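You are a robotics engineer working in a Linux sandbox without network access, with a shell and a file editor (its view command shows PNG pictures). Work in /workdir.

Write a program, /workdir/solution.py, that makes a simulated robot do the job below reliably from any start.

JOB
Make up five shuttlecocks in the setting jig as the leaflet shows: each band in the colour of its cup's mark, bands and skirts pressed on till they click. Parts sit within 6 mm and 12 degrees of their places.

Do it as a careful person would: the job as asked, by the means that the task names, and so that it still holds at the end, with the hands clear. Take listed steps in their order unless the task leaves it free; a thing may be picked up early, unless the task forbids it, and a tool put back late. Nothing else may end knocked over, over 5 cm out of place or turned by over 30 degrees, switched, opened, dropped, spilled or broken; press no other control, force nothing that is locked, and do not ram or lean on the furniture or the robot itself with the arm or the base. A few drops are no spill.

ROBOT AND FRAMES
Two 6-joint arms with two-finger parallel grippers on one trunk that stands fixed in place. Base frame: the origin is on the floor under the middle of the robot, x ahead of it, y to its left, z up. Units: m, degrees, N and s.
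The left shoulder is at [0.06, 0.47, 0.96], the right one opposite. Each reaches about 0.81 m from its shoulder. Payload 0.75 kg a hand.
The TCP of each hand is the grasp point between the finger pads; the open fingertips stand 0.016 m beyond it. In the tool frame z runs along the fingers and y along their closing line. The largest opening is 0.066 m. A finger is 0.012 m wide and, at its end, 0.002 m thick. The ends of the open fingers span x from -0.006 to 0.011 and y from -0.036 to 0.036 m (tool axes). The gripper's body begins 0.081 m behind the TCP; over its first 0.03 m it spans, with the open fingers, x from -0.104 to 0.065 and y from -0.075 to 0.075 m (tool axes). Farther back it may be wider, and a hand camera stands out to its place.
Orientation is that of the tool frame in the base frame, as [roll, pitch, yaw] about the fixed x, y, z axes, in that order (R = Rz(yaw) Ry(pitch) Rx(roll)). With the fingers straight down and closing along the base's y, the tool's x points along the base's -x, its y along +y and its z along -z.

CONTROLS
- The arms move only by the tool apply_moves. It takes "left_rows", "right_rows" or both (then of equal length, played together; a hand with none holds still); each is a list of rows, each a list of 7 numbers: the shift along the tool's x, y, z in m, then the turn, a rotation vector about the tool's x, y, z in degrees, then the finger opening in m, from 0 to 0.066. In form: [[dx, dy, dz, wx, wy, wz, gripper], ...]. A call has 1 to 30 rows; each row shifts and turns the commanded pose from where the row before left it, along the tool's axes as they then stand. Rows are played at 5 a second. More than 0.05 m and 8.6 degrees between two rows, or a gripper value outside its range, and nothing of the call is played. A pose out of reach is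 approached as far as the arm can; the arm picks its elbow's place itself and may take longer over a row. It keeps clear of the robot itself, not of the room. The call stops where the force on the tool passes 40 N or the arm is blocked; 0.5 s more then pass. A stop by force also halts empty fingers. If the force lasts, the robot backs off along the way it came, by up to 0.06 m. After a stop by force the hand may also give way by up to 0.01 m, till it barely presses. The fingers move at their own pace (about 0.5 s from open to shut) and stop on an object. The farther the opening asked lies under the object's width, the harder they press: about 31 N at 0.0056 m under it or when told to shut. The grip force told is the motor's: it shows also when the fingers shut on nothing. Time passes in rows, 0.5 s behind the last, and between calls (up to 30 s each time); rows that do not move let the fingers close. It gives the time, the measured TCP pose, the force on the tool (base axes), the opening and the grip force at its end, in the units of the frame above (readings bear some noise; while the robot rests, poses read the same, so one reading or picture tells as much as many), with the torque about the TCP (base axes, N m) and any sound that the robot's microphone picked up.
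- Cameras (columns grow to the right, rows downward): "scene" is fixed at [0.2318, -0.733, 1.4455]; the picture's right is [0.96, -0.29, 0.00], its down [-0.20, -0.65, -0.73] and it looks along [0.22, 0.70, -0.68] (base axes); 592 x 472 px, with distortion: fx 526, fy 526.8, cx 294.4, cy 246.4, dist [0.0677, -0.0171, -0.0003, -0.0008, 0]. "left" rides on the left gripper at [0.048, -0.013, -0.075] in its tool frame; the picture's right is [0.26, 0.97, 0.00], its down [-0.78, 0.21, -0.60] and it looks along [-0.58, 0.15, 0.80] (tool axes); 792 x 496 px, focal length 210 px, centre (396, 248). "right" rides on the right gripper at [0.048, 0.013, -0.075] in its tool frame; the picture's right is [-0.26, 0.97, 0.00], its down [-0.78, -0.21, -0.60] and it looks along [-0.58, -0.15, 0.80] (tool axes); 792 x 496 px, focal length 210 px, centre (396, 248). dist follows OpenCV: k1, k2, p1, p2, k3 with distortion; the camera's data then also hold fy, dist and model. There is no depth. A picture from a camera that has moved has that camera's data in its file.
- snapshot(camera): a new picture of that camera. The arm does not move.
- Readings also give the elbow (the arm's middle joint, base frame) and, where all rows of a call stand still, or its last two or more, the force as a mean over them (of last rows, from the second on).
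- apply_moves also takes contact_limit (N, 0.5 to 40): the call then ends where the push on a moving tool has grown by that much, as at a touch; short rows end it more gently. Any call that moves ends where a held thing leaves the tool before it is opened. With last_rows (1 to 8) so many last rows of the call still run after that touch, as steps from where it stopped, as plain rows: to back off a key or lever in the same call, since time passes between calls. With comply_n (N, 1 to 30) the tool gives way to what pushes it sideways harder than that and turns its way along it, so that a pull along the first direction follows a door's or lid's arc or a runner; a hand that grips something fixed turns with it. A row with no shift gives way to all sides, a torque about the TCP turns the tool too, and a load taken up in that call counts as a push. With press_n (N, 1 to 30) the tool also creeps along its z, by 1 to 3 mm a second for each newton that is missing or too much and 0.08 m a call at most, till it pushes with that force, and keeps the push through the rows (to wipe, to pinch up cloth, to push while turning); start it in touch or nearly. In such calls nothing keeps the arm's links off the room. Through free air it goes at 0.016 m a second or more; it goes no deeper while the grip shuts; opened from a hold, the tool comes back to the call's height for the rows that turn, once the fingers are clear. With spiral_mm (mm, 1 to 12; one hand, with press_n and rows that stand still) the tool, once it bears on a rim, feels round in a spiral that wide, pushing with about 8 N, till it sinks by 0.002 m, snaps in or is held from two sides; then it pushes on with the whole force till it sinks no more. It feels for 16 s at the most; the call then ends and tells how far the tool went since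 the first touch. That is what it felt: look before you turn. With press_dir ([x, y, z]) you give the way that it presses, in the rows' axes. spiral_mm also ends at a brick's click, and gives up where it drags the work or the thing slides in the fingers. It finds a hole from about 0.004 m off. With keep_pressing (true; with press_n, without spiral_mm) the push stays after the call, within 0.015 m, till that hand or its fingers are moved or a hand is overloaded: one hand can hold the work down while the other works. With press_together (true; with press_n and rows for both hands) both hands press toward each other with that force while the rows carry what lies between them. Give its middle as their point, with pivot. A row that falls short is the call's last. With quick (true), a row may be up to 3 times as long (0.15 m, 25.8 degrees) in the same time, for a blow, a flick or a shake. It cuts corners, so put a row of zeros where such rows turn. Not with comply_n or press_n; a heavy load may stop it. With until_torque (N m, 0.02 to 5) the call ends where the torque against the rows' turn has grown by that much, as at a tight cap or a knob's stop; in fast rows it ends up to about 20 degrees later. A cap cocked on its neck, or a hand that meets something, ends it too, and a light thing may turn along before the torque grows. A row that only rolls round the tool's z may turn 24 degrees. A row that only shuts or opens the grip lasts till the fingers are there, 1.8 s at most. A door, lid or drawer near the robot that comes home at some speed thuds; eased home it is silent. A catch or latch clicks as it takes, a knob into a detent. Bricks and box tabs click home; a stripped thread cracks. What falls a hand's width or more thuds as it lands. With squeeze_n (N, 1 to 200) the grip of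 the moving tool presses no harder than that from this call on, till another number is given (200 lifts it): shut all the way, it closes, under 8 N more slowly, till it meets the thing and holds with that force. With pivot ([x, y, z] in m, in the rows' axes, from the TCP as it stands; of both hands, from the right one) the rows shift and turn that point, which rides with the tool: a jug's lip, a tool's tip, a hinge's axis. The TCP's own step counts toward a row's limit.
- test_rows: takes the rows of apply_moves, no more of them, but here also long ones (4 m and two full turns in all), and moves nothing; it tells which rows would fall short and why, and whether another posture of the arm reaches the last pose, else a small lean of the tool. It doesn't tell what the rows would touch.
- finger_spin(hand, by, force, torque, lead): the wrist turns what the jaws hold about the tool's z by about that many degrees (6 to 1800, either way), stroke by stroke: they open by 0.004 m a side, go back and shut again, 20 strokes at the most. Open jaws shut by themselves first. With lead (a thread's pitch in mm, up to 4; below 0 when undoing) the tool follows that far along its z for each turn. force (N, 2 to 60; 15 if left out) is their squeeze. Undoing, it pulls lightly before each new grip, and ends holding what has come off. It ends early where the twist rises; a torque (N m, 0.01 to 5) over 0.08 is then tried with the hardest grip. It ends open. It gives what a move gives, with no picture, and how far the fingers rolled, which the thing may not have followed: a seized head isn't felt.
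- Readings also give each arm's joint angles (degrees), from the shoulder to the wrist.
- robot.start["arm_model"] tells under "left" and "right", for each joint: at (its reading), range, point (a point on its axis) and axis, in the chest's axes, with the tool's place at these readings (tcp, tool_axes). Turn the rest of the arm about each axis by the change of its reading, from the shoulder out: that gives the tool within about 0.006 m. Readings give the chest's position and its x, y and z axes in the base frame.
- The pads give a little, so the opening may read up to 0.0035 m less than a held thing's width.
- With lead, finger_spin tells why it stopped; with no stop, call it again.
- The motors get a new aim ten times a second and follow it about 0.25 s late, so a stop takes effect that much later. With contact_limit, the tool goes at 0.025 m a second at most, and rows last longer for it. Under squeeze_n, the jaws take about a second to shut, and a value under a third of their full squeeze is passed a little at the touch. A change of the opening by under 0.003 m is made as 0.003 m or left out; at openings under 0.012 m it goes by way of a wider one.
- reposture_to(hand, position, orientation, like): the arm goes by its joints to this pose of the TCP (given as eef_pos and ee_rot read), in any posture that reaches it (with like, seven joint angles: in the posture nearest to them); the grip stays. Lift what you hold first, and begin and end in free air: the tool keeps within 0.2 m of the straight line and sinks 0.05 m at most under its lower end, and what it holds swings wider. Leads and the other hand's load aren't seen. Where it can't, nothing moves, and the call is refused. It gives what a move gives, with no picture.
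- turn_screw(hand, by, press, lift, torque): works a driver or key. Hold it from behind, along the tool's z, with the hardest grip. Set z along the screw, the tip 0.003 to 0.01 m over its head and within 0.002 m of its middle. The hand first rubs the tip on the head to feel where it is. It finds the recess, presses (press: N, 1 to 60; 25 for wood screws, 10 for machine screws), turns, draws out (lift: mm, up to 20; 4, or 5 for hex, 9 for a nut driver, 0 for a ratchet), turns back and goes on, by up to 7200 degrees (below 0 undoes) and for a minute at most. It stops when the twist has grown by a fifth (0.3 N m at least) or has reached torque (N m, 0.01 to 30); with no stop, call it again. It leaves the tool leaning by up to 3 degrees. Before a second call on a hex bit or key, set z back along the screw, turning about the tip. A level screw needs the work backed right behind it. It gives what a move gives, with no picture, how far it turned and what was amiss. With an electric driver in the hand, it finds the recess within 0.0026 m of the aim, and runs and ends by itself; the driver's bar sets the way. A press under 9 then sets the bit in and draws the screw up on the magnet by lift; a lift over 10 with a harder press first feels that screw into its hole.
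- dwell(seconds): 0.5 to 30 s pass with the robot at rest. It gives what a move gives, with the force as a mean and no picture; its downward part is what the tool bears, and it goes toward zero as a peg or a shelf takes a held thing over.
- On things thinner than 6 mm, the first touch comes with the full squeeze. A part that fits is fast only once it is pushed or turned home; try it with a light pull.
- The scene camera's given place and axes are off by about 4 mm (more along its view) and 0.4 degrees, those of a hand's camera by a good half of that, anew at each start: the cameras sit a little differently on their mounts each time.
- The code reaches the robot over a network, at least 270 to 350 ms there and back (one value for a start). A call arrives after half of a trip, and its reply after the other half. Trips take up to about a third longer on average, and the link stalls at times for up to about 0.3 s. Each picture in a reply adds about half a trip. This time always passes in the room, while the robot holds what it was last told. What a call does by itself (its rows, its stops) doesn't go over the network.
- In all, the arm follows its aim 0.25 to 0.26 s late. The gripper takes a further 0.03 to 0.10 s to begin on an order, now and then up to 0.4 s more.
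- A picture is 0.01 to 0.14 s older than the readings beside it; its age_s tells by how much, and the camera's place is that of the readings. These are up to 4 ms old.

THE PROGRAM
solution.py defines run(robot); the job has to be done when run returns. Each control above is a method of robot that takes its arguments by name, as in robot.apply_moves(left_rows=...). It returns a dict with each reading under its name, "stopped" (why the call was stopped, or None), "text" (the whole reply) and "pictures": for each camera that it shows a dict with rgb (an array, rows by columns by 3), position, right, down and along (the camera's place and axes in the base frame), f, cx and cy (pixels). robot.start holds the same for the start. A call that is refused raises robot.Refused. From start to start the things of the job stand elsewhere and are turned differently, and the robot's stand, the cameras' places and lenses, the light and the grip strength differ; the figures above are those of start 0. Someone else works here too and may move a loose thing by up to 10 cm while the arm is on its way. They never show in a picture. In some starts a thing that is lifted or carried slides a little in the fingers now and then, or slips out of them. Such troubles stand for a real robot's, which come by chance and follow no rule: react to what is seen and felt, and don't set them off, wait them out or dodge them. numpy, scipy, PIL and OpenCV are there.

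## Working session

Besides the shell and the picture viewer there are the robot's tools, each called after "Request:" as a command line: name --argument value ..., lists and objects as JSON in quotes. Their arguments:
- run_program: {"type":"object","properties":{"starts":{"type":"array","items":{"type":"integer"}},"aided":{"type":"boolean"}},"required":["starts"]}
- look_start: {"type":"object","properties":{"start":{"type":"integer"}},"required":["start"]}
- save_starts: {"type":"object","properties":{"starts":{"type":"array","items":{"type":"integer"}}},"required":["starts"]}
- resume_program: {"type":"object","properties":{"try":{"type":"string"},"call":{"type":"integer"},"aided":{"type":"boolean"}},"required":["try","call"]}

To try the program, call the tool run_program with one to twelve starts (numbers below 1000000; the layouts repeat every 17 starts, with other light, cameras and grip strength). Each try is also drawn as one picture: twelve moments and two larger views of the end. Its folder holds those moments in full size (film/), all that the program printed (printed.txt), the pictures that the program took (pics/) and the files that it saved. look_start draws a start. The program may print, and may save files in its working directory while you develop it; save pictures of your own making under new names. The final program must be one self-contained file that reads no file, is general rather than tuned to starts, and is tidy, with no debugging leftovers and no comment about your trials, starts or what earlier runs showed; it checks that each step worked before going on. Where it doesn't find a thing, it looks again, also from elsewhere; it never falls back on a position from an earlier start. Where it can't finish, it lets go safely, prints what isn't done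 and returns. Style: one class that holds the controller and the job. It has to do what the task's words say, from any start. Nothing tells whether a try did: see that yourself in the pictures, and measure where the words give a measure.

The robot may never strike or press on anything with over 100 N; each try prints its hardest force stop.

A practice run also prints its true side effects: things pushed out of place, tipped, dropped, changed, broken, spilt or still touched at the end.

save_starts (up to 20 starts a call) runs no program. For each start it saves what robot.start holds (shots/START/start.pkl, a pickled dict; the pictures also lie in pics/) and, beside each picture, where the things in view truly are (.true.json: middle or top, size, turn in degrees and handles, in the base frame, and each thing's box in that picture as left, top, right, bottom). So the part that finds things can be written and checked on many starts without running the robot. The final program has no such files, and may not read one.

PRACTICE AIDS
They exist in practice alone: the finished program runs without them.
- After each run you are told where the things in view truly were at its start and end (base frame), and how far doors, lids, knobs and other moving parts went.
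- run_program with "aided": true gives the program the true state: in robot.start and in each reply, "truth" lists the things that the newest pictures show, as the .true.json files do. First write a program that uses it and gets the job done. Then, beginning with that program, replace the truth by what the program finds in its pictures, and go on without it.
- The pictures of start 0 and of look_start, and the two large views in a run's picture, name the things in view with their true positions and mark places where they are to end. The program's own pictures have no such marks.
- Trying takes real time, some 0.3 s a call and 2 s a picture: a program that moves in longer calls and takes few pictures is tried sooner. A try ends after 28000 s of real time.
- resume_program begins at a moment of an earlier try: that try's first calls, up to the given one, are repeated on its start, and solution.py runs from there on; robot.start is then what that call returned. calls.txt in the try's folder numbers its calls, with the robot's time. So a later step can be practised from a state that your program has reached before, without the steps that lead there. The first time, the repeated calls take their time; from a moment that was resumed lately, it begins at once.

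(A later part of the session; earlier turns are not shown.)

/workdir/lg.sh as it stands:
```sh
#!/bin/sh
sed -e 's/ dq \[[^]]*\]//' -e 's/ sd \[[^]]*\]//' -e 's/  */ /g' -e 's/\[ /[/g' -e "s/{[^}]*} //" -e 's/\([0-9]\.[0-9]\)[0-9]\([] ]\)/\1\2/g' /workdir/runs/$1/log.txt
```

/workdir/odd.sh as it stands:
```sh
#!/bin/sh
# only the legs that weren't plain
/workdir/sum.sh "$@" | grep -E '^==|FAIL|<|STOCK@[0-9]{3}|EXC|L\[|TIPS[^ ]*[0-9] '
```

```bash
cd /workdir; cat src/f_find.py src/z_run.py; cat src/b_model.py
```

```text
    # ------------------------------------------------------------ finding the station and the parts

    def find_station(self):
        """Slides a plan of the station over what all three cameras see of the table."""
        self.station = pose((0, 0, TABLE_HEIGHT))
        cell, layers = 4, np.array([layer(name) for name in ('table', 'tray', 'pale')])
        ground = np.moveaxis(np.mgrid[-100:1000:cell, -700:800:cell, 5:6], 0, -1)[:, :, 0]
        seen = 0
        for view, blur in [(self.scene(), 1)] + [(self.snapshot(arm), 4) for arm in self.arms]:
            from_above = share(view, pixels_of(view, ground)[:, :, None], layers)
            seen = seen + cv2.GaussianBlur(np.float32(from_above), (0, 0), blur)
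        corner, best = np.array([-200, -360]), -np.inf
        for yaw in np.arange(-20, 21) * DEG:
            plan = np.zeros((150, 220, 3), np.float32)
            for margin in (16, 0):
                for centre, half, _, _, colour, _ in PLATES:
                    outline = centre + np.array([(1, 1), (1, -1), (-1, -1), (-1, 1)]) * np.add(half, margin)
                    value = (1, -1, -1) if margin else (-1, 1, 0) if colour == 'tray' else (-1, 0, 1)
                    fill_hull(plan, ((outline @ about_z(yaw)[:2, :2].T - corner) / cell)[:, ::-1], value)
            _, score, _, (column, row) = cv2.minMaxLoc(cv2.matchTemplate(seen, plan, cv2.TM_CCORR))
            if score > best:
                best, found = score, pose((*(ground[row, column, :2] - corner), TABLE_HEIGHT), about_z(yaw))
        self.station = found

    def find_bearings(self):
        """Finds the cameras on the hands, the station on the table, and the hands over the station."""
        for bearing, reach, height in ((48, 350, 210), (38, 380, 260), (58, 360, 290)):
            for arm in self.arms:
                self.reposture(arm, self.lookout(arm, bearing * DEG, reach, height, 25 * DEG))
                arm.errors, arm.doubt = 0 * arm.errors, ARM_DOUBT
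            if all([self.calibrate_camera(arm) for arm in self.arms]):
                self.find_station()
                views = [self.look(arm) for arm in self.arms]
                if all(view.placed for view in views):
                    return views
        raise RuntimeError('the jig and its trays were not found')

    def overview(self):
        """The scene camera's view with both arms out of the way, in a list that is empty if it shows too little."""
        for arm in self.arms:
            if not arm.parked:
                self.park(arm)
        view = self.scene()
        match = fit([(view, np.eye(4))], spread(4, 4, 7, [.5 * DEG] * 3), station_outline(view.pose))
        view.pose = view.pose @ inverse(nudge(match.step))
        light, table, tray = view.layers[[layer('thread'), layer('table'), layer('tray')]] / 255
        dark = np.uint8((light < .35) & (table + tray < .3))
        arms = cv2.morphologyEx(dark, cv2.MORPH_OPEN, np.ones((27, 27), np.uint8))
        view.clear = view.clear & ~arms
        return [view] if match.hits >= 40 and match.quality > .2 else []

    def nearer_arm(self, spot):
        """The arm that is nearer to a spot on the table, and the way from its shoulder to that spot."""
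        ways = [(arm, apply(self.station, (*spot, 0)) - SHOULDER[arm.name]) for arm in self.arms]
        return min(ways, key=lambda way: length(way[1]))

    def cleared(self, tools):
        """Lifts poses of the open hand till it is well clear of all things."""
        return lifted(tools, np.maximum(25 - gap(widened(self.heights(), 20), apply(tools, hand_shape(OPEN))), 0))

    def look_from(self, arm, tool):
        self.use(arm)
        arm.opening = OPEN
        self.travel(arm, tool)
        return self.look(arm)

    def look_at(self, spot, height):
        """A view of a spot on the table from the nearer hand, which stands that high."""
        arm, (x, y, _) = self.nearer_arm(spot)
        tilt = np.clip((np.hypot(x, y) - 380) / 14, 0, 25) * DEG
        reach = np.clip(np.hypot(x, y) + 65 - (height + 60) * np.tan(tilt + 18 * DEG), 300, 570)
        command = self.lookout(arm, -np.sign(SHOULDER[arm.name][1]) * np.arctan2(y, x), reach, height, tilt)
        return self.look_from(arm, self.cleared(self.tool(arm, backward(command))))

    def study(self, spot):
        """Close views of a spot from three sides, as far as the nearer hand can get there."""
        arm, (x, y, _) = self.nearer_arm(spot)
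        lean, spin, back = lattice((-15, 0, 15, 30, 45), np.arange(-120, 121, 20), (0, 60, 120)).T
        tools = (pose((*spot, 15), about_z(np.arctan2(y, x)) @ about_y(-lean * DEG) @ about_z(spin * DEG))
                 @ pose(np.c_[-40 - back / 2, 0 * back, 90 + back], about_y(np.pi)))
        tools = self.cleared(lifted(tools, np.maximum(105 - tools[:, 2, 3], 0)))
        price = strain(self.joints_for(arm, tools)) + (lean / 25) ** 2 + back / 20
        chosen = {(price + ((spin - side) / 25) ** 2).argmin(): side for side in (-100, 0, 100)}
        return [self.look_from(arm, tools[number]) for number in chosen if np.isfinite(price[number])]

    def find_surroundings(self, views):
        """Adds the leaflet to the height map, and whatever covers the table to both sides of the station."""
        guesses = lattice(np.arange(170, 480, 10), np.arange(-260, 300, 14), np.arange(-36, 37, 4) * DEG)
        places = pose(guesses * (1, 1, 0), about_z(guesses[:, 2]))
        rim = walk(np.array([(74, -210, 128), LEAFLET[0], LEAFLET[1], (74, 210, 128)]), 30)
        inner, outer = rim * (1, .95, 1) + (5, 0, 9), rim * (1, 1.05, 1) - (10, 0, 0) * (rim[:, 2:] == 0)
        score = sum(((1 - share(view, pixels_of(view, apply(places, inner)), layer('table')))
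                     * share(view, pixels_of(view, apply(places, inner)), layer('pale'))
                     * share(view, pixels_of(view, apply(places, outer)), layer('table'))).sum(1) for view in views)
        self.leaflet = places[score.argmax()]
        x, y, _ = np.moveaxis(apply(inverse(self.leaflet), GROUND), -1, 0)
        tent = np.clip(1.74 * (x + 8), 0, 262) * (abs(y) < 222) * (x < 220)
        bare = np.max([share(view, pixels_of(view, GROUND), layer('table')) for view in views], 0) > .3
        beside = (widened(np.uint8(bare), 8) == 0) & (abs(GROUND[..., 1]) > HALF_WIDTH) & (GROUND[..., 0] > -60)
        clutter = beside * np.where(GROUND[..., 0] > 320, 262, 80)
        self.ground = np.float32(np.max([station_heights(), tent, clutter], 0))

    def read_marks(self, views):
        """Finds the colour of each cup's mark."""
        spots = np.array([lattice((x - 33, x - 25, x + 25, x + 33), y + np.arange(-18, 19, 3), 7) for x, y in CUPS])
        votes = [sum(share(view, pixels_of(view, spots), layer(colour)).sum(1) for view in views) for colour in COLOURS]
        self.marks = [COLOURS[index] for index in np.argmax(votes, 0)]

    def lookalikes(self, colour):
        """The corners of whatever else has a band's colour: some of the jig's marks, and the leaflet."""
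        marks = [lattice(*zip(np.subtract(centre, half), np.add(centre, half)), top)
                 for (centre, half, top, *_), mark in zip(MARKS, np.repeat(self.marks, 2)) if mark == colour]
        return marks and marks + [apply(self.leaflet, LEAFLET)]

    def facing(self, views, kind, colour, spot):
        """The sharpest views of a part at a spot; what stands before it or looks like it is covered."""
        around = spot + lattice((-12, 0, 12), (-12, 0, 12), 0)
        worth = [visible(view, pixels_of(view, around)).sum() * view.focal[0] / length(view.pose[:3, 3] - spot)
                 for view in views]
        views = [views[number] for number in np.argsort(worth)[::-1][:5] if worth[number]]
        parts = [part for part in self.parts if length(middle(part)[:2] - spot[:2]) > 8]
        for number, view in enumerate(views):
            eye = view.pose[:3, 3]
            hiding = [body(part)[::5] for part in parts if (part.kind, part.colour) == (kind, colour)
                      or length(middle(part) - eye) < length(spot - eye) - 12]
            views[number] = covered(view, hiding + self.lookalikes(colour))
            views[number].plain = covered(view, [JIG, FLOOR, apply(self.leaflet, LEAFLET)]).clear
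        return views

    def refine(self, views, part, shift, degrees):
        """Corrects a loose part's pose, which is about this far off, by laying its outline onto the views."""
        doubt = wobble(KINDS[part.kind].bulk, part.pose[:3, :3].T, (shift, shift, shift / 2), [degrees] * 3)
        sunk = part.kind == 'cone' and any(sits(part, in_jig('cone', cup)) for cup in range(len(CUPS)))
        outline = part_outline(part.kind, part.colour, 45 if sunk else -9)
        match = fit([(view, inverse(view.pose) @ part.pose) for view in views], doubt, outline)
        if match.quality > LIKELY:
            part.pose = settled(self.ground, self.seats(part.kind), part.kind, part.pose @ nudge(match.step))
        return match

    def recheck(self, views, part):
        """Corrects the pose of a part that is believed to be known."""
        return self.refine(self.facing(views, part.kind, part.colour, middle(part)), part, 2, 3)

    def examine(self, views, kind, colour, spot):
        """The part that suits the views best among those that stand or lie near a spot.

        Its merit ranks the poses that it may have; its sureness tells whether it is there at all.
        """
        model, heights, guesses = KINDS[kind], self.heights(), []
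        views = self.facing(views, kind, colour, np.r_[spot, heights[under(spot)] + model.height / 2])
        seats = [seat for seat in self.seats(kind) if length(seat[:2, 3] - spot) < 10]
        spots = spot + lattice(*[np.arange(-4, 5) * model.size / 8] * 2)
        for degrees in (0, *model.lying):
            for heading in range(0, 360, 30 if degrees % 180 else 360):
                axes = about_z(heading * DEG) @ about_y(degrees * DEG)
                low, high = (resting(below, kind, spots, axes) for below in (self.ground, heights))
                places = np.r_[low, high[high[:, 2, 3] > low[:, 2, 3] + 1]]
                scores = likeness(views, part_outline(kind, colour), places) + .7 * filling(views, kind, colour, places)
                guesses.append((scores.max() + .05 * (degrees % 180 == 0), places[scores.argmax()]))
        parts = []
        for place in seats + [place for _, place in sorted(guesses, key=lambda guess: -guess[0])[:8]]:
            part = SimpleNamespace(kind=kind, colour=colour, pose=place, cup=None)
            match = self.refine(views, part, *((2, 3) if len(parts) < len(seats) else (model.size / 8, 13)))
            filled = 0 if kind == 'band' else filling(views, kind, colour, part.pose[None])[0]
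            seated = any(sits(part, seat) for seat in seats)
            part.sureness = (match.quality * (middle(part)[0] > NEAR_EDGE) + min(filled, .15)
                             + (.05 if seated else -.05) + .13 * (kind == 'skirt'))
            part.merit = match.quality * match.hits * (1 + filled) * (2.6 if kind == 'band' else 1.4) ** seated
            parts.append(part)
        return max(parts, key=lambda part: part.merit)

    def sites(self, views, kind, colour):
        """The spots at which a part's colour shows from all sides without a known thing being there."""
        points, votes, seen = GROUND + np.multiply.outer(self.ground + min(KINDS[kind].bulk, 25), UP), 0, .5
        known = [body(part)[::5] for part in self.parts if part.kind != 'cork' or kind != 'band']
        known += self.lookalikes(colour) + [apply(self.leaflet, LEAFLET)] + [JIG, FLOOR] * (kind in ('cork', 'skirt'))
        for view in views:
            view = covered(view, known)
            pixels, weight = pixels_of(view, points), view.focal[0] / length(points - view.pose[:3, 3])
            for name in KINDS[kind].fills:
                votes = votes + weight * share(view, pixels, layer(name or colour))
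            seen = seen + weight * visible(view, pixels)
        x, y, _ = np.moveaxis(GROUND, -1, 0)
        within = (self.ground < 30) & (x > NEAR_EDGE) & (x < FAR_END) & ((abs(y) < HALF_WIDTH) | (kind == 'cone'))
        votes = np.float32(votes / seen * within)
        votes = cv2.GaussianBlur(votes, (0, 0), max(KINDS[kind].size / 4, 9) / CELL)
        peaks = (votes == widened(votes, 12)) & (votes > .3 * votes.max())
        return list(GROUND[peaks][np.argsort(-votes[peaks])[:12], :2])

    def missing(self):
        """The kind and colour of each part that the job needs and that isn't known to be anywhere."""
        needed = Counter(self.wanted(kind, cup) for kind, cup in STEPS)
        return needed - Counter((part.kind, part.colour) for part in self.parts)

    def wanted(self, kind, cup):
        return kind, self.marks[cup] if kind == 'band' else None

    def take_stock(self, views, former):
        """Finds these parts anew, and any that are missing.

        It looks on the seats and where they were, then where their colour shows, and last all over the pale jig.
        """
        self.parts = self.others(*former)
        for stage in ('known', 'colour', 'colour', 'jig'):
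            for kind, colour in reversed(self.missing()):
                if stage == 'known':
                    spots = [seat[:2, 3] for seat in self.seats(kind)]
                    spots += [middle(part)[:2] for part in former if (part.kind, part.colour) == (kind, colour)]
                elif stage == 'colour':
                    spots = self.sites(views, kind, colour)
                else:
                    spots = lattice(*(np.linspace(low + 8, high - 8, int((high - low) / KINDS[kind].size) + 1)
                                      for low, high in zip(JIG[0, :2], JIG[-1, :2])))
                found = [self.examine(views, kind, colour, spot) for spot in np.unique(np.round(spots), axis=0)
                         if self.vacant(kind, spot)]
                for part in sorted(found, key=lambda part: -part.sureness):
                    if part.sureness > SURE and self.vacant(kind, middle(part)) and self.missing()[kind, colour]:
                        self.parts.append(part)

    def vacant(self, kind, spot):
        """Whether no part of a kind is known to be at a point, or over a spot on the table."""
        return all(length(middle(part)[:len(spot)] - spot) > KINDS[kind].size / 2
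                   for part in self.parts if part.kind == kind)

    def inspect(self, views):
        """Whether the last part of each cup is still in place; a cork or cone that isn't counts as loose again."""
        tops = [part for part in self.parts if part.cup is not None and part.kind != 'band'
                and not any(other.cup == part.cup and other.pose[2, 3] > part.pose[2, 3] for other in self.parts)]
        for part in tops:
            seen = copy(part)
            match = self.recheck(views, seen)
            if part.kind == 'skirt' and match.shown > 200 and match.quality < FAINT / 2:
                raise RuntimeError(f'the shuttlecock of cup {part.cup + 1} has left it')
            if part.kind != 'skirt' and match.shown > 20 and (match.quality < FAINT or not sits(seen, part.pose)):
                part.pose, part.cup = seen.pose, None
        return all(part.cup is not None for part in tops)

    def survey(self, views):
        """Looks over the whole table, then closely at each stray part and wherever a missing one may be."""
        first, views = self.leaflet is None, views + self.overview()
        if first:
            self.find_surroundings(views)
        views += [self.look_at(spot, height) for *spot, height in SURVEY]
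        if first:
            self.find_surroundings(views)
            self.read_marks(views)
        self.inspect(views)
        self.take_stock(views, self.loose())
        studied = []
        for attempt in range(3):
            odd = [part for part in self.loose() if (tilt_of(part.pose) > 0 if part.kind == 'cone' else strays(part))]
            spots, count = [middle(part)[:2] for part in odd], len(studied)
            for wanted in self.missing():
                spots += self.sites(views, *wanted)[:2] + [np.mean(pair, 0) for pair in zip(CUPS, CUPS[1:]) if attempt]
            for spot in sorted(spots, key=lambda spot: spot[1]):
                if all(length(spot - other) > 25 for other in studied):
                    studied.append(spot)
                    views += self.study(spot)
            if len(studied) > count:
                self.take_stock(views, odd)


def run(robot):
    job = ShuttleJob(robot)
    try:
        job.work()
    except (RuntimeError, robot.Refused) as error:
        print(f'Giving up: {error}')
    finally:
        job.finish()


# ---------------------------------------------------------------- what the station, the parts and the hand are like

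def circles(profile, count=32):
    """Points round the z axis at each (radius, height) of a profile."""
    angles = np.arange(count) * 2 * np.pi / count
    radius, height = np.array(profile, float).T[..., None]
    return np.stack([radius * np.cos(angles), radius * np.sin(angles), height + 0 * angles], -1).reshape(-1, 3)


def walk(corners, stride):
    """Points along a line through the corners, at most a stride apart."""
    return np.concatenate([np.linspace(start, end, int(length(np.subtract(end, start)) / stride) + 2)[:-1]
                           for start, end in zip(corners, corners[1:])] + [corners[-1:]])


def revolved(*profile):
    """Points all over a round thing."""
    return circles(walk(profile, 2), int(3 * max(profile)[0]))


def loft(stride, *sections):
    """Points all over a block that runs through rectangles, each given as (z, x from, x to, y from, y to)."""
    points, levels = [], walk(sections, 1.3 * stride)
    for number, (z, *sides) in enumerate(levels):
        xs, ys = (np.linspace(low, high, int((high - low) / stride) + 2) for low, high in (sides[:2], sides[2:]))
        ends = number in (0, len(levels) - 1)
        points += [lattice(xs, ys, z)] if ends else [lattice(xs, sides[2:], z), lattice(sides[:2], ys, z)]
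    return np.concatenate(points)


TABLE_HEIGHT = 740.
# The job's things lie between the table's edge and the end of the arms' reach, and no farther to the side than this.
NEAR_EDGE, FAR_END, HALF_WIDTH = -85, 415, 480
CUPS = [(130, y) for y in (188, 104, 20, -64, -148)]
CUP = revolved((0, 8), (13.3, 8), (13.3, 22.8), (17.5, 22.8))
COLOURS = ('red', 'green', 'blue')
# Plates: middle, half size, height of the top and of the edge that faces a camera, colour, colour around.
PLATES = [((130, 20), (39.9, 199.9), 6.1, 4.6, 'pale', 'table'), ((0, 120), (24, 125), 4, .3, 'tray', 'table'),
          ((0, -170), (24, 125), 4, .3, 'tray', 'table'), ((110, 350), (114, 66), 4, .3, 'tray', 'table')]
MARKS = [((x + side, y), (6.9, 19.9), 6.9, 6.9, 'mark', 'pale') for x, y in CUPS for side in (29, -29)]
JIG = lattice((90, 170), (-180, 220), (0, 8))
FLOOR = lattice(NEAR_EDGE - np.arange(0, 500, 50), np.arange(-900, 901, 50), 0)
LEAFLET = np.array([(0, -210, 0), (0, 210, 0), (148, 210, 257), (148, -210, 257), (200, 210, 0), (200, -210, 0)], float)

# A part has a kind, a colour if it is a band, a pose, and a cup once it is fitted.
# The parts are round, and profiles give (radius, height) from a part's foot up.
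# size: how large it is; bulk: the height of its widest part.
# colour: the layer that it shows in; where rings and fills name none, it is a band's own colour.
# lying: the tilts at which it may come to rest; laid: those at which it is laid down on purpose.
# pieces: the convex pieces that make its outline, each with how far its colour goes inward; slop: how ragged that is.
# rings: circles on it, as radius (below zero round a hole), height, both layers, depth, slop and shading.
# fills: for each of its colours, circles that lie well within that colour.
# blur: the shift and the degrees by which the hand's camera can misjudge it between the fingers.
# seats: its places on the tray; holder: their shape. Its foot is at seated there and at fitted in the jig, and from
# entry above that it has to be in line.
KINDS = {
    'cork': SimpleNamespace(
        shape=revolved((0, 0), (4, 0), (11, 5.5), (13, 12), (13, 17), (12, 22.6), (0, 22.6)),
        height=22.6, size=26., bulk=12., lying=(25, 48, 70, 90, 115, 150, 180), laid=(88, 112),
        colour='cork', slop=.3, blur=(1.4, 4),
        pieces=[(6, [(4, -1.5), (8.3, .9), (11, 3.9), (12.4, 6.9), (13, 10.9), (13, 16.7), (11.7, 22)])],
        rings=[(11.4, 22, 'tan', 'not tan', 5, .8, -1), (-6, 22, 'tan', 'dark', 5, .1, 0)],
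        fills={'white': [(4, 1), (8, 3.5), (10.5, 8), (11.5, 13), (11.5, 17)], 'tan': [(3, 22), (7.5, 22), (9.5, 22)]},
        seats=[(0, y) for y in (216, 168, 120, 72, 24)], holder=revolved((0, 6), (12, 6), (12, 11), (14.5, 11)),
        seated=6., fitted=8.4, entry=10.),
    'band': SimpleNamespace(
        shape=revolved((13, 0), (13, 5.7)),
        height=5.7, size=24., bulk=3., lying=(18, 40, 74, 90), laid=(74,), colour='mark', blur=(3.5, 12),
        pieces=[], rings=[(12.5, 2.85, None, None, 3, .2, 0)], fills={None: [(12.5, 2), (12.5, 3.7)]},
        seats=[(0, y) for y in (-74, -122, -170, -218, -266)], holder=revolved((0, 19), (10, 19), (10, 16), (13, 16)),
        seated=16., fitted=25., entry=6.),
    'skirt': SimpleNamespace(
        shape=revolved((0, 0), (5.5, 0), (5.5, 5.2), (12.8, 5.2), (32, 63), (30, 67)),
        height=67., size=60., bulk=52., lying=(20, 50, 72, 95, 180), laid=(72,), colour='pale', slop=.8, blur=(.5, 1),
        pieces=[(20, [(12.8, 5.2), (31.2, 55), (33, 64), (31, 67)])],
        rings=[(14.5, 18, 'thread', 'thread', 3, .1, 0), (18.25, 30.2, 'thread', 'thread', 3, .1, 0)],
        fills={'pale': [(8, 7), (21, 42), (24, 49), (27, 56), (28, 62)]},
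        seats=[(65, 308), (155, 308), (20, 392), (110, 392), (200, 392)],
        holder=revolved((0, 7), (8, 7), (8, 12), (15, 12)), seated=7., fitted=25.6, entry=5.2),
    'cone': SimpleNamespace(
        shape=revolved((0, 0), (14, 0), (18.4, 15), (3.6, 15), (3.6, 50), (8.3, 50), (8.3, 69.5), (0, 69.5)),
        height=69.5, size=48., bulk=12., lying=(74, 101), laid=(101,), colour='orange', slop=.2, blur=(5, 4),
        pieces=[(18, [(14, 0), (18.4, 15)]), (4, [(3.6, 15), (3.6, 50)]), (8, [(8.3, 50), (8.3, 69.5)])], rings=[],
        fills={'orange': [(10, 3), (15, 12), (7, 14), (1, 25), (1, 42), (6, 54), (6, 66)]},
        seats=[], holder=None, seated=0., fitted=42., entry=11.)}
# A skirt's vanes, which hide its threads, reach from the first of these circles to the second.
VANES = ((21, 38), (31, 66))
# The leaflet's order: the first shuttlecock on its own, then the other four, one kind of part after the other.
# The tall parts begin at the end that is farthest from where they are kept.
STEPS = [(kind, 0) for kind in KINDS]
STEPS += [(kind, 5 - cup if kind == 'skirt' else cup) for kind in KINDS for cup in range(1, 5)]

# Hues as log(G / R) + log(B / G) j, counted from the table's, and how far they may stray.
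HUES = {'table': (0, .2), 'tray': (.5j, .35), 'pale': (-.29 + .24j, .22), 'red': (-1.6 + .25j, .9),
        'green': (.7 - .4j, .65), 'blue': (.45 + .9j, .6), 'orange': (-1.1 - .8j, .8), 'tan': (-.55 - .05j, .3)}
LAYERS = [*HUES, 'mark', 'white', 'cork', 'dark', 'thread']

HAND_CAMERA = {'left': pose((47.6, -12.25, -74.87), about_z(-14.83 * DEG) @ about_y(-36.63 * DEG) @ about_z(90 * DEG)),
               'right': pose((47.58, 11.98, -74.36), about_z(14.84 * DEG) @ about_y(-36.63 * DEG) @ about_z(90 * DEG))}
# The finger on the tool's +y side, counted from its pad: its crisp edges, and the corners of a hull round it.
FINGER_EDGES = [((-2.9, .27, 12.65), (-23.03, 5.79, -43.85), 24), ((5.1, .03, 16.11), (.55, -.03, 16.02), 4),
                ((15.74, 17.85, -21.53), (8.83, 3.84, 11.83), 16)]
FINGER_HULL = np.array([(-2, 0, 16), (8, 0, 16), (8, 2.1, 16), (-2, 2.1, 16), (-26, 6.4, -51), (29, 6, -51),
                        (17, 20, -25), (-15, 27, -40), (19, 27, -38)], float)
FINGERTIPS = np.array([2.8, 0, 16])
FINGER_ROOT = lattice((-27, 29), (6, 27), (-48, -74))
PALM = lattice((-116, 25), (-100, 100), (-74, -110))
FINGER = loft(6, (16, -2, 8, 0, 2), (-40, -22, 26, 5, 27), (-74, -27, 29, 6, 27))
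BODY = np.concatenate([loft(10, (-74, -41, 27, -77, 77), (-110, -41, 27, -77, 77)),
                       loft(10, (-70, 27, 66, -25, 25), (-111, 27, 66, -25, 25)),
                       loft(10, (-90, -116, -41, -23, 23), (-140, -116, -41, -23, 23)),
                       loft(16, (-110, -35, 35, -35, 35), (-230, -35, 35, -35, 35))])


def hand_shape(opening):
    finger = FINGER + (0, opening / 2, 0)
    return np.concatenate([finger, finger * (1, -1, 1), BODY])


def hand_hulls(opening):
    """What its own camera sees of a hand."""
    return [PALM] + [(hull + (0, opening / 2, 0)) * (1, side, 1)
                     for hull in (FINGER_HULL, FINGER_ROOT) for side in (1, -1)]


def layer(name):
    """The index of a colour layer of a picture; 'not red' stands for all that isn't red."""
    return LAYERS.index(name[4:]) + len(LAYERS) if name.startswith('not ') else LAYERS.index(name)


def station_edges():
    """Points along the plates' edges: x, y, both heights, outward direction, depth of the plate, both layers."""
    rows = []
    for middle, half, top, facing, inside, outside in PLATES + MARKS:
        for out in np.array([(1, 0), (-1, 0), (0, 1), (0, -1)]):
            along = abs(out[::-1])
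            count = int(along @ half)
            for part in (np.arange(count) + 1) / (count + 1) * 2 - 1:
                rows.append([*(middle + (out + part * along) * half), top, facing, *out, abs(out) @ half,
                             layer(inside), layer(outside)])
    return np.array(rows)


STATION_EDGES = station_edges()
```

```bash
cd /workdir; cat src/a_geom.py; cat mk.sh; cat dev/x_base.py dev/x13.py dev/x6.py
```

```text
"""Makes up five shuttlecocks in the setting jig: cork, band, skirt, then the cone.

Lengths are in mm, angles in radians and poses are 4 x 4 matrices, or stacks of them. The job is planned in the
station's frame: its origin lies on the table in line with the cork and band trays, x points to the jig, z up.
"""
import re
from collections import Counter
from contextlib import suppress
from copy import copy
from types import SimpleNamespace

import cv2
import numpy as np
from numpy.linalg import inv as inverse
from scipy.spatial.transform import Rotation

DEG = np.pi / 180
UP = np.array([0., 0., 1.])


# ---------------------------------------------------------------- poses and kinematics

SHOULDER = {'left': np.array([60., 470., 960.]), 'right': np.array([60., -470., 960.])}
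UPPER_ARM, FOREARM, HAND = 305.85, 300., 199.7
OPEN = 66.


def turn(vector):
    return cv2.Rodrigues(np.array(vector, float))[0]


def in_plane(first, second, angle):
    axes = np.tile(np.eye(3), (*np.shape(angle), 1, 1))
    axes[..., first, first] = axes[..., second, second] = np.cos(angle)
    axes[..., second, first], axes[..., first, second] = np.sin(angle), -np.sin(angle)
    return axes


def about_y(angle):
    return in_plane(2, 0, angle)


def about_z(angle):
    return in_plane(0, 1, angle)


def pose(place=(0, 0, 0), axes=np.eye(3)):
    result = np.zeros((*np.broadcast_shapes(np.shape(place)[:-1], axes.shape[:-2]), 4, 4))
    result[..., :3, :3], result[..., :3, 3], result[..., 3, 3] = axes, place, 1
    return result


def apply(frame, points):
    place = frame[..., None, :3, 3] if frame.ndim > 2 else frame[:3, 3]
    return np.asarray(points, float) @ frame[..., :3, :3].swapaxes(-1, -2) + place


def lifted(frame, height):
    return pose(np.multiply.outer(height, UP)) @ frame


def tilt_of(frame):
    return np.arccos(np.clip(frame[2, 2], -1, 1))


def nudge(step):
    """The pose that shifts by step[:3] and turns by the rotation vector step[3:]."""
    return pose(step[:3], turn(step[3:]))


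def between(first, second):
    """The shift and the turn from one pose to another, in the axes that both are given in."""
    turned = Rotation.from_matrix(second[:3, :3] @ first[:3, :3].T).as_rotvec()
    return np.r_[second[:3, 3] - first[:3, 3], turned]


def carried_along(frame, before, after):
    """Moves a frame as a round thing has moved from one pose to another, leaving out any spin about its axis."""
    return pose(after[:3, 3], turn(np.cross(before[:3, 2], after[:3, 2]))) @ pose(-before[:3, 3]) @ frame


def length(vectors):
    return np.linalg.norm(vectors, axis=-1)


def apart(first, second):
    """How far two poses lie from each other as seen from above."""
    return length(first[..., :2, 3] - second[..., :2, 3])


def unit(vectors):
    return vectors / np.maximum(length(vectors), 1e-9)[..., None]


def spread(*sigmas):
    return np.diag(np.square(np.hstack(sigmas), dtype=float))


def lattice(*values):
    """All combinations of the values, one to a row."""
    return np.stack(np.meshgrid(*values, indexing='ij'), -1).reshape(-1, len(values)).astype(float)


def forward(joints):
    """The tool's pose from the shoulder."""
    waist, shoulder, elbow, roll, pitch, spin = np.moveaxis(joints, -1, 0)
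    upper = about_z(waist) @ about_y(shoulder)
    fore = upper @ about_y(elbow)
    axes = fore @ about_z(roll) @ about_y(pitch) @ about_z(spin)
    return pose(UPPER_ARM * upper[..., 2] + FOREARM * fore[..., 2] + HAND * axes[..., 2], axes)


def backward(tool):
    """The joints for a pose from the shoulder; the elbow is never stretched out straight."""
    x, y, z = np.moveaxis(tool[..., :3, 3] - HAND * tool[..., :3, 2], -1, 0)
    cosine = (x * x + y * y + z * z - UPPER_ARM ** 2 - FOREARM ** 2) / (2 * UPPER_ARM * FOREARM)
    elbow = np.arccos(np.clip(cosine, -.9, .975))
    shoulder = np.arctan2(np.hypot(x, y), z) - np.arctan2(FOREARM * np.sin(elbow), UPPER_ARM + FOREARM * np.cos(elbow))
    waist = np.arctan2(y, x)
    rest = about_y(-shoulder - elbow) @ about_z(-waist) @ tool[..., :3, :3]
    roll, pitch = np.arctan2(rest[..., 1, 2], rest[..., 0, 2]), np.arccos(np.clip(rest[..., 2, 2], -1, 1))
    rest = about_y(-pitch) @ about_z(-roll) @ rest
    return np.stack([waist, shoulder, elbow, roll, pitch, np.arctan2(rest[..., 1, 0], rest[..., 0, 0])], -1)


def weight_on(joints):
    """How much of the arm's weight each joint bears, on a scale of about one."""
    _, upper, elbow, roll, pitch, _ = np.moveaxis(joints, -1, 0)
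    sine, cosine = np.sin(upper + elbow), np.cos(upper + elbow)
    fore = .7 * sine + .2 * (sine * np.cos(pitch) + cosine * np.cos(roll) * np.sin(pitch))
    return np.stack([0 * fore, np.sin(upper) + fore, fore, -sine * np.sin(roll) * np.sin(pitch),
                     cosine * np.sin(pitch) + sine * np.cos(roll) * np.cos(pitch), 0 * fore], -1)
#!/bin/sh
cd /workdir
if [ -n "$1" ]; then cat src/[a-y]_*.py dev/x_base.py dev/$1.py > solution.py; else cat src/*.py > solution.py; fi
python -m py_compile solution.py


import pickle, time, traceback, resource
from PIL import Image
np.set_printoptions(suppress=True, linewidth=250, precision=1)
class Spy:
    def __init__(s, robot):
        s.r = robot; s.start = robot.start; s.Refused = robot.Refused; s.n = 0; s.truth = robot.start.get('truth'); s.pic = None
    def __getattr__(s, k):
        f = getattr(s.r, k)
        def g(**kw):
            s.n += 1
            r = f(**kw)
            if r.get('truth'): s.truth = r['truth']
            if k == 'snapshot':
                s.pic = {a: b for a, b in r['pictures'][kw['camera']].items() if a != 'rgb'}
                Image.fromarray(np.uint8(r['pictures'][kw['camera']]['rgb'])).save('p%04d.jpg' % s.n, quality=96, subsampling=0)
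            return r
        return g
LAST = [None]; FITS = []; _fit = fit
def fit(*a):
    LAST[0] = _fit(*a); FITS.append(LAST[0]); return LAST[0]
def brief(T): return '%s/%.0f' % (T[:3, 3], tilt_of(T) / DEG)
class X(ShuttleJob):
    def __init__(s, robot):
        s.log = []; s.txt = open('log.txt', 'w'); s.tag = ''; s.t0 = time.time()
        super().__init__(Spy(robot))
    def say(s, *a):
        print('[%d]' % s.robot.n, *a, file=s.txt, flush=True)
    def note(s, reply):
        s.reply = reply
        ex = [l[:200] for l in reply['text'].split('\n') if l and not l.startswith(('left_', 'right_', 'clock', 'chest', 'left joints allow', 'right joints allow', 'stops so far'))]
        if s.robot.n and (ex or reply['stopped']): s.say('TEXT', reply['stopped'] and 'STOP', ex)
        return super().note(reply)
    def force(s, arm): return np.array(s.reply[arm.name + '_wrist_force']) @ about_z(arm.joints[0])
    def follow(s, arm, legs, pace):
        r = super().follow(arm, legs, pace); Z = about_z(arm.joints[0])
        s.say('go', arm.name[0], 'at', s.tool(arm)[:3, 3], 'err', between(s.tool(arm, legs[-1][-1]), s.tool(arm))[:3] @ Z, 'top %.0f' % s.tool(arm, np.concatenate(legs))[:, 2, 3].max(), 'w %.1f' % arm.width)
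        return r
    def grip(s, arm, opening, **kw):
        r = super().grip(arm, opening, **kw)
        s.say('grip', arm.name[0], '%.0f' % opening, 'w %.1f' % arm.width, s.reply[arm.name + '_grasp_force'], 'at', s.tool(arm)[:3, 3])
        return r
    def scene(s):
        v = super().scene(); s.log.append(dict(kind='scene', n=s.robot.n, pic=s.robot.pic, pose=v.pose, truth=s.robot.truth, tag=s.tag)); return v
    def look(s, arm):
        T0 = s.tool(arm)
        v = super().look(arm); m = LAST[0]; e = between(T0, s.tool(arm)); Z = about_z(arm.joints[0]); v.n = s.robot.n
        s.say('look', arm.name[0], s.tag, 'innov', e[:3] @ Z, e[3:] @ Z / DEG, m.hits, '%.2f' % m.quality)
        s.log.append(dict(kind='look', hand=arm.name, tag=s.tag, n=s.robot.n, pic=s.robot.pic, q=arm.joints, pose=v.pose, camera=arm.camera, T0=T0, hits=m.hits, quality=m.quality, width=arm.width, truth=s.robot.truth, station=s.station, errors=arm.errors, table=v.table,
                          held=arm.held if arm.load else None, load=arm.load and dict(vars(arm.load)), parts=[dict(vars(p)) for p in s.parts], leaflet=s.leaflet))
        return v
    def push_step(s, arm, goal, push=0.):
        s.most = max(getattr(s, 'most', 0), push); r = super().push_step(arm, goal, push); Z = about_z(arm.joints[0])
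        s.say('push', '%.0f' % push, 'z %.1f' % s.tool(arm)[2, 3], 'err', between(goal, s.tool(arm))[:3] @ Z, 'F', s.force(arm).round(), 'w %.1f' % arm.width)
        return r
    def true_of(s, part):
        if not hasattr(s, 'org'): s.org = np.r_[np.round((s.station[:2, 3] - (35, 0)) / 50) * 50 + (35, 0), 740]
        c = apply(part.pose, KINDS[part.kind].height / 2 * UP)
        T = [(np.array(t['centre']) * 1000 - s.org - c, t.get('tilt', 0)) for t in s.robot.truth or [] if part.kind in t['name'] and 'centre' in t]
        if not T: return ''
        d, t = min(T, key=lambda x: length(x[0])); return 'true %s/%d' % (d, t) if length(d) < 40 else ''
    def survey(s, views):
        s.tag = 'survey'; s.say('SURVEY'); s.quiet = True
        super().survey(views); s.quiet = False
        s.say('STOCK', 'missing', list(s.missing().elements()), [(p.kind, brief(p.pose), s.true_of(p)) for p in s.loose() if not any(np.allclose(p.pose, q) for q in seats_for(p.kind))])
    def refine(s, views, part, *a):
        b = part.pose; m = super().refine(views, part, *a)
        if not s.quiet and m.shown: s.say('refine', part.kind, brief(b), 'step', m.step[:3], m.step[3:5] / DEG, 'q %.2f/%d' % (m.quality, m.shown), s.true_of(part))
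        return m
    def pick(s, arm, part, grasp, tool):
        s.tag = part.kind + ' pick'; s.say('PICK', arm.name, part.kind, part.colour or '', brief(part.pose), 'grasp %.0f' % (180 - tilt_of(grasp.held) / DEG), 'q', (s.joints_for(arm, tool) / DEG).round())
        r = super().pick(arm, part, grasp, tool)
        if not r: s.say('PICK FAILED')
        return r
    def check_load(s, arm):
        h = arm.held; del FITS[:]; r = super().check_load(arm); m = max(FITS[-3:-1], key=lambda m: m.hits); m = FITS[-1] if FITS[-1].hits > 1.3 * m.hits and FITS[-1].quality > LIKELY else m
        before = s.true_of(SimpleNamespace(kind=arm.load.kind, pose=s.tool(arm) @ h))
        s.say('LOAD', apply(nudge(m.step), arm.grasp.height * UP) - arm.grasp.height * UP, m.step[3:5] / DEG, 'q %.2f' % m.quality, 'w %.1f' % arm.width, before, '' if arm.held is h else 'SLID ' + s.true_of(SimpleNamespace(kind=arm.load.kind, pose=s.tool(arm) @ arm.held)))
        return r
    def inspect(s, views):
        q = s.quiet; s.quiet = False; r = super().inspect(views); s.quiet = q
        if not r: s.say('NOTE inspection failed')
        return r
    def press_home(s, part, cup):
        s.tag = 'press'; r = super().press_home(part, cup); arm = [a for a in s.arms if not a.parked]
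        if arm: s.robot.snapshot(camera=arm[0].name); s.say('HOME', arm[0].name[0].upper() + '%.0f' % (180 - tilt_of(s.tool(arm[0])) / DEG), 'ok' if r else 'FAILED', s.true_of(SimpleNamespace(kind=part.kind, pose=in_jig(part.kind, cup))))
        return r
    def press(s, arm, goal, *a):
        s.most = 0; n = s.robot.n; r = super().press(arm, goal, *a); s.say('PRESS' if arm.load else 'PRESS TIPS', s.robot.n - n, 'calls', 'above %.1f' % r, 'push', s.most, 'click', s.clicked, 'w %.1f' % arm.width); return r
    def put(s, arm, place, cup=None):
        part = arm.load; s.tag = part.kind + ' put'; s.say('PUT', cup, brief(place), 'q', (s.joints_for(arm, place @ inverse(arm.held)) / DEG).round())
        r = super().put(arm, place, cup); s.say('PUT', 'ok' if r else 'FAILED', s.true_of(SimpleNamespace(kind=part.kind, pose=place)) if part.kind != 'band' else ''); return r
    def main(s):
        try: s.go()
        except Exception as e: print(repr(e)); s.say(traceback.format_exc())
        pickle.dump(s.log, open('log.pkl', 'wb')); print('calls', s.robot.n, 'clock', s.reply['clock'], 'cpu %.0f real %.0f' % (time.process_time(), time.time() - s.t0), 'MB', resource.getrusage(0).ru_maxrss // 1000)
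del STEPS[4:]
class X1(X):
    def missing(s):
        needed = Counter(s.wanted(kind, cup) for kind in KINDS for cup in range(5))
        return needed - Counter((part.kind, part.colour) for part in s.parts)
    def go(s):
        try: s.work()
        finally: s.finish()
def run(robot): X1(robot).main()
class X1(X):
    def go(s):
        try: s.work()
        finally: s.finish()
def run(robot): X1(robot).main()
```

```bash
cd /workdir/dev; export OMP_NUM_THREADS=1; cat b1.py; cat b2.py; python b1.py 24 2>&1 | tail -60; python b2.py 2>&1 | tail -40
```

```text
import re,glob,sys,numpy as np,pickle
def vec(s): return np.array([float(x) for x in s.split()])
H=[];T=[]
for f in sorted(glob.glob('/workdir/runs/0[234]*/log.txt')):
    run=f.split('/')[3]
    if run[:3]<(sys.argv[1:] or ['024'])[0] or run[:3] in('025','026','027','028','030'): continue
    kind=None;h=None
    for l in open(f):
        l=re.sub(r'\s+',' ',l).replace('[ ','[').replace(' ]',']')
        m=re.match(r'\[(\d+)\] (.*)',l)
        if not m: continue
        n,t=m.groups()
        if t.startswith('PICK ') and 'FAILED' not in t:
            arm,kind=t.split()[1:3];p=vec(re.search(r'\[(.*?)\]/',t).group(1))
            h=dict(run=run[:3]+run[9:],arm=arm[0],g=int(re.search(r'grasp (-?\d+)',t).group(1)),tilt=int(re.search(r'\]/(\d+)',t).group(1)),z0=p[2],P=[],tips=0,grip=[])
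        elif kind!='band' or h['tilt']: continue
        elif t.startswith('grip') and t.split()[2]=='0': h['w0']=float(t.split()[4]);h['zg']=vec(re.search(r'at \[(.*?)\]',t).group(1))[2]-h['z0'];h['F']=float(t.split()[5])
        elif t.startswith('PUT') and ' q ' in t: h['cup']=t.split()[1];h['q']=vec(re.search(r' q \[(.*?)\]',t).group(1))
        elif t.startswith('LOAD'): a=re.findall(r'\[(.*?)\]',t);h['L']=np.r_[vec(a[0]),vec(a[1])];h['P']=[]
        elif t.startswith('push') and ' w ' in t: a=re.findall(r'\[(.*?)\]',t)+['0 0 0'];h['P'].append(np.r_[float(t.split()[1]),float(t.split()[3]),vec(a[0]),vec(a[1]),float(t.split()[-1])])
        elif t.startswith('PRESS') and h.get('cup','None')!='None':
            r=dict(h,n=int(n),above=float(re.search(r'above (\S+)',t).group(1)),push=float(re.search(r'push (\S+)',t).group(1)),click='True' in t,P=np.array(h['P']),w=float(t.split()[-1]));h['P']=[]
            if 'TIPS' in t: T.append(r);h['tips']+=1
            elif r['push']>3 or r['click']: H.append(r)
        elif t.startswith('HOME') and T: T[-1]['home']=t.split()[1]
pickle.dump((H,T),open('/tmp/b1.pkl','wb'))
np.set_printoptions(suppress=True,precision=1,linewidth=200)
if __name__=='__main__':
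  for r in sorted({h['run'][:3] for h in H}):
    s=r
    for g in sorted({h['g'] for h in H}):
        x=[h for h in H if h['run'][:3]==r and h['g']==g and h['z0']==16];s+=' g%d %d/%d'%(g,sum(not h['click'] for h in x),len(x)) if x else ''
    print(s)
  for h in H:
    if not h['click'] and h['z0']==16:
        P=h['P'][h['P'][:,0]>=6];print('H',h['run'],h['n'],h['arm'],'g%d'%h['g'],h['q'][[2,5]],'zg %.1f w %.1f %.1f'%(h['zg'],h['w0'],h['w']),h['L'],'ab %.1f sunk %.1f p%d'%(h['above'],P[0,1]-P[-1,1],h['push']),P[:,2:4].mean(0))
  for h in T:
    P=h['P'][h['P'][:,0]>=min(6,h['push'])]
    if h['z0']==16: print('T',h['run'],h['n'],h.get('home'),h['tips'],'ab %.1f sunk %.1f p%d'%(h['above'],P[0,1]-P[-1,1],h['push']),P[:,2:4].mean(0),'Fy %.0f w %.1f'%(P[:,6].mean(),h['w']),h['click'])
import pickle,numpy as np
np.set_printoptions(suppress=True,precision=1,linewidth=200)
H,T=pickle.load(open('/tmp/b1.pkl','rb'))
H=[h for h in H if h['run'][:3]>='021' and h['run'][:3] not in('022','023') and h['g']<60 and (h['z0']==16 or h['run'][:3] not in('031','029')) and not (h['run'] in('035200','035211','035203') and h['n']>710) and not(h['run']=='034182' and h['n'] in(446,469))]
def low(h):
    t=np.radians(h['g']);pos=abs(h['q'][5])<100
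    return h['zg']-16*np.cos(t)-(8 if pos else 2)*np.sin(t)
for h in H: h['low']=low(h)
def table(name,f,edges):
    s=name.ljust(8)
    for a,b in zip(edges,edges[1:]):
        x=[h for h in H if a<=f(h)<b];s+=' | <%g: %d/%d p%.0f'%(b,sum(not h['click'] for h in x),len(x),np.mean([h['push'] for h in x if h['click']] or [0]))
    print(s)
print(len(H),sum(not h['click'] for h in H))
table('low',low,[-9,-1,0,.5,1,1.5,2,9]);table('w0',lambda h:h['w0'],[20,25.75,26,26.25,28]);table('ry',lambda h:h['L'][4],[-20,-2,-1,0,1,20]);table('Lz',lambda h:h['L'][2],[-20,-2,-.9,-.3,.3,20])
table('g',lambda h:h['g'],[0,5,10,18,24,30,50]);table('elbow',lambda h:h['q'][2],[0,36,40,45,55,70,150]);table('F',lambda h:h['F'],[0,26,28,30,32,34,50]);table('arm',lambda h:h['arm']=='r',[0,.5,2]);table('z0',lambda h:h['z0'],[-1,5,30]);table('run',lambda h:int(h['run'][:3]),[0,22,25,33,34,35,36]);table('cup',lambda h:int(h['cup']),range(6))
for h in H:
    if not h['click'] and h['run'][:3]>='033':
        P=h['P'][-14:];print(h['run'],h['n'],'low %.1f'%h['low'],' '.join('%d:%.1f'%(p[0],p[1]-P[-2,1]+h['above']) for p in P),'w',P[[0,-2],-1])
print()
for h in [h for h in H if h['click'] and h['run'][:3]>='035'][:12]:
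    P=h['P'][-8:];print(h['run'],h['n'],'low %.1f'%h['low'],' '.join('%d:%.1f'%(p[0],p[1]-P[-2,1]+h['above']) for p in P),'w',P[[0,-2],-1])
0 0
low      | <-1: 0/0 p0 | <0: 0/0 p0 | <0.5: 0/0 p0 | <1: 0/0 p0 | <1.5: 0/0 p0 | <2: 0/0 p0 | <9: 0/0 p0
w0       | <25.75: 0/0 p0 | <26: 0/0 p0 | <26.25: 0/0 p0 | <28: 0/0 p0
ry       | <-2: 0/0 p0 | <-1: 0/0 p0 | <0: 0/0 p0 | <1: 0/0 p0 | <20: 0/0 p0
Lz       | <-2: 0/0 p0 | <-0.9: 0/0 p0 | <-0.3: 0/0 p0 | <0.3: 0/0 p0 | <20: 0/0 p0
g        | <5: 0/0 p0 | <10: 0/0 p0 | <18: 0/0 p0 | <24: 0/0 p0 | <30: 0/0 p0 | <50: 0/0 p0
elbow    | <36: 0/0 p0 | <40: 0/0 p0 | <45: 0/0 p0 | <55: 0/0 p0 | <70: 0/0 p0 | <150: 0/0 p0
F        | <26: 0/0 p0 | <28: 0/0 p0 | <30: 0/0 p0 | <32: 0/0 p0 | <34: 0/0 p0 | <50: 0/0 p0
arm      | <0.5: 0/0 p0 | <2: 0/0 p0
z0       | <5: 0/0 p0 | <30: 0/0 p0
run      | <22: 0/0 p0 | <25: 0/0 p0 | <33: 0/0 p0 | <34: 0/0 p0 | <35: 0/0 p0 | <36: 0/0 p0
cup      | <1: 0/0 p0 | <2: 0/0 p0 | <3: 0/0 p0 | <4: 0/0 p0 | <5: 0/0 p0
```

```bash
cd /workdir; cat od3.sh at.sh; W=200 ./od3.sh 035_start211 | head -70
```

```text
#!/bin/sh
# odd events, listing in each stock only what is new
/workdir/odd.sh "$@" | python -c "
import sys,re,os
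seen=[]
def f(m):
    global seen
    k=m.group(1);p=[int(x) for x in m.group(2).split()]+[int(m.group(3))//4]
    old=any(k==a and max(abs(x-y) for x,y in zip(p,b))<=3 for a,b in seen);seen.append((k,p))
    return '' if old else m.group(0)
for l in sys.stdin:
    if l.startswith('=='): seen=[]
    l=re.sub(r' ?\((\w+), \[([-\d ]+)\]/(\d+),[^)]*\)',f,l.rstrip())
    for a,b in ((r' L\[[^]]*\] \[[^]]*\]',''),(r' ?missing \[\] ?',' '),('true ',''),(r' in row \d+ of \d+\]',''),(r'stopped in row \d+ \(\w+ hand\): ',''),(r'the force on the tool passed its limit at (\d+ N)[^>]*',r'\1'),(r' w[\d.]+ (T[^ ]* [^ ]* [^ ]* )?SLID( T[^]]*\]/\d+)?',' SLID'),(r', \)',')'),(r' w[\d.]+( T\[[^]]*\]/\d+)?',''),('STOCK','S'),(r\"missing \[\('(\w+)', [^]]*\]\",r'no-\1'),(' +',' ')): l=re.sub(a,b,l)
    print(l[:int(os.environ.get('W',400))])
"
#!/bin/sh
/workdir/lg.sh $1 | awk -v a=$2 -v b=$3 '{n=substr($1,2)+0; if(n>=a&&n<=b)print}' | cut -c1-${4:-150}
== 035_start211
77 L band green [0 -122 16] g27 >0 q0.7 P7.1/3 q0.7 P1.0/9! ok
120 L skirt [20 392 7] g8 >0 q0.4 SLID P3.2/3 q0.5 SLID q0.4 P5.7/3 q0.5 SLID q0.4 SLID P1.0/3 q0.5 SLID FAILED S@211 (skirt, [202 221 8]/72) (cork, [-3 16 12]/62)
244 L skirt [58 249 9]/72 g33 >0 q0.4 SLID FAILED >[130 188 25] q0.4 SLID P0.2/3 q0.4 SLID ok S@318 (skirt, [130 188 25]/0) TIPS2.4/12! L8 ok
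658 R band blue [0 -218 16] g33 >3 q0.6 P-1.4/27 ok TIPS-0.5/27 R34 FAILED S@760 (band, [130 -64 25]/0) TIPS-0.7/27 R34 FAILED S@818 
818 R band blue [130 -64 30]/180 g117 FAILED S@867 
867 R band blue [130 -64 30]/180 g117 FAILED S@918 
918 L band blue [130 -64 30]/180 g117 FAILED S@970 
970 R band blue [130 -64 30]/180 g132 >[59 -402 12] q0.2 SLID P-0.8/3 FAILED S@1037 (band, [62 -411 0]/0)
1037 R band blue [62 -411 0] g33 >3 q0.2 P-1.8/27 ok TIPS1.7/27 <1117 40 N> L42 FAILED S@1154 TIPS-3.6/9 R40 FAILED <1189 None [heard: thud]> <inspection failed> S@1211 (band, [-66 -457 0]/0) (cork, [
1274 R band blue [-66 -457 0] g33 >3 q0.2 P-1.2/27 ok TIPS0.5/27 L40 FAILED S@1371 TIPS-0.7/27 R41 FAILED S@1434 
1434 R band blue [130 -64 30]/180 g117 FAILED S@1479 
1479 R band blue [130 -64 30]/180 g132 >[57 -397 12] q0.5 P-0.2/3 FAILED S@1540 (band, [59 -383 0]/0)
1540 R band blue [59 -383 0] g27 >3 q0.5 SLID FAILED >[57 -400 -0] q0.5 SLID P2.0/3 ok S@1608 (band, [57 -399 0]/0)
1608 R band blue [57 -399 0] g33 >3 q0.7 P-3.2/27 ok TIPS0.8/24 <1678 the held thing left the tool]> R48 FAILED S@1713 TIPS-3.7/9 R33 FAILED <1750 None [heard: thud]> <inspection failed> S@1796 no-ban
1796 R cork [-53 -460 4]/43 g33 >3 q0.8 P5.0/3 q0.7 P4.5/3 q0.8 SLID P3.0/3 q0.8 P6.3/3 q0.8 SLID FAILED >[0 24 6] q0.8 P1.7/3 ok S@1963 no-band
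1963 R cork [0 24 6] g33 >3 q0.8 P4.9/3 q0.8 P4.4/3 q0.8 P4.4/3 q0.8 P4.7/3 q0.8 P4.5/3 q0.8 P4.6/3 FAILED >[0 24 6] q0.8 P0.2/3 ok S@2154 no-band
2154 R cork [0 24 6] g33 >3 q0.7 P4.2/3 q0.7 P4.3/3 q0.7 P9.6/3 q0.7 P4.4/3 q0.6 P4.3/3 q0.7 P4.2/3 FAILED >[0 24 6] q0.7 P-0.2/3 ok S@2320 no-band
2320 R cork [0 24 6] g33 >3 q0.7 SLID P0.7/3 ok S@2386 
2386 R band blue [130 -64 30]/180 g132 >[57 -27 12] q0.2 P-0.9/3 FAILED <inspection failed> S@2502 no-band (cork, [61 7 0]/0)
2502 L cork [61 7 0] g33 >3 q0.8 P1.8/3 ok S@2560 EXC
```

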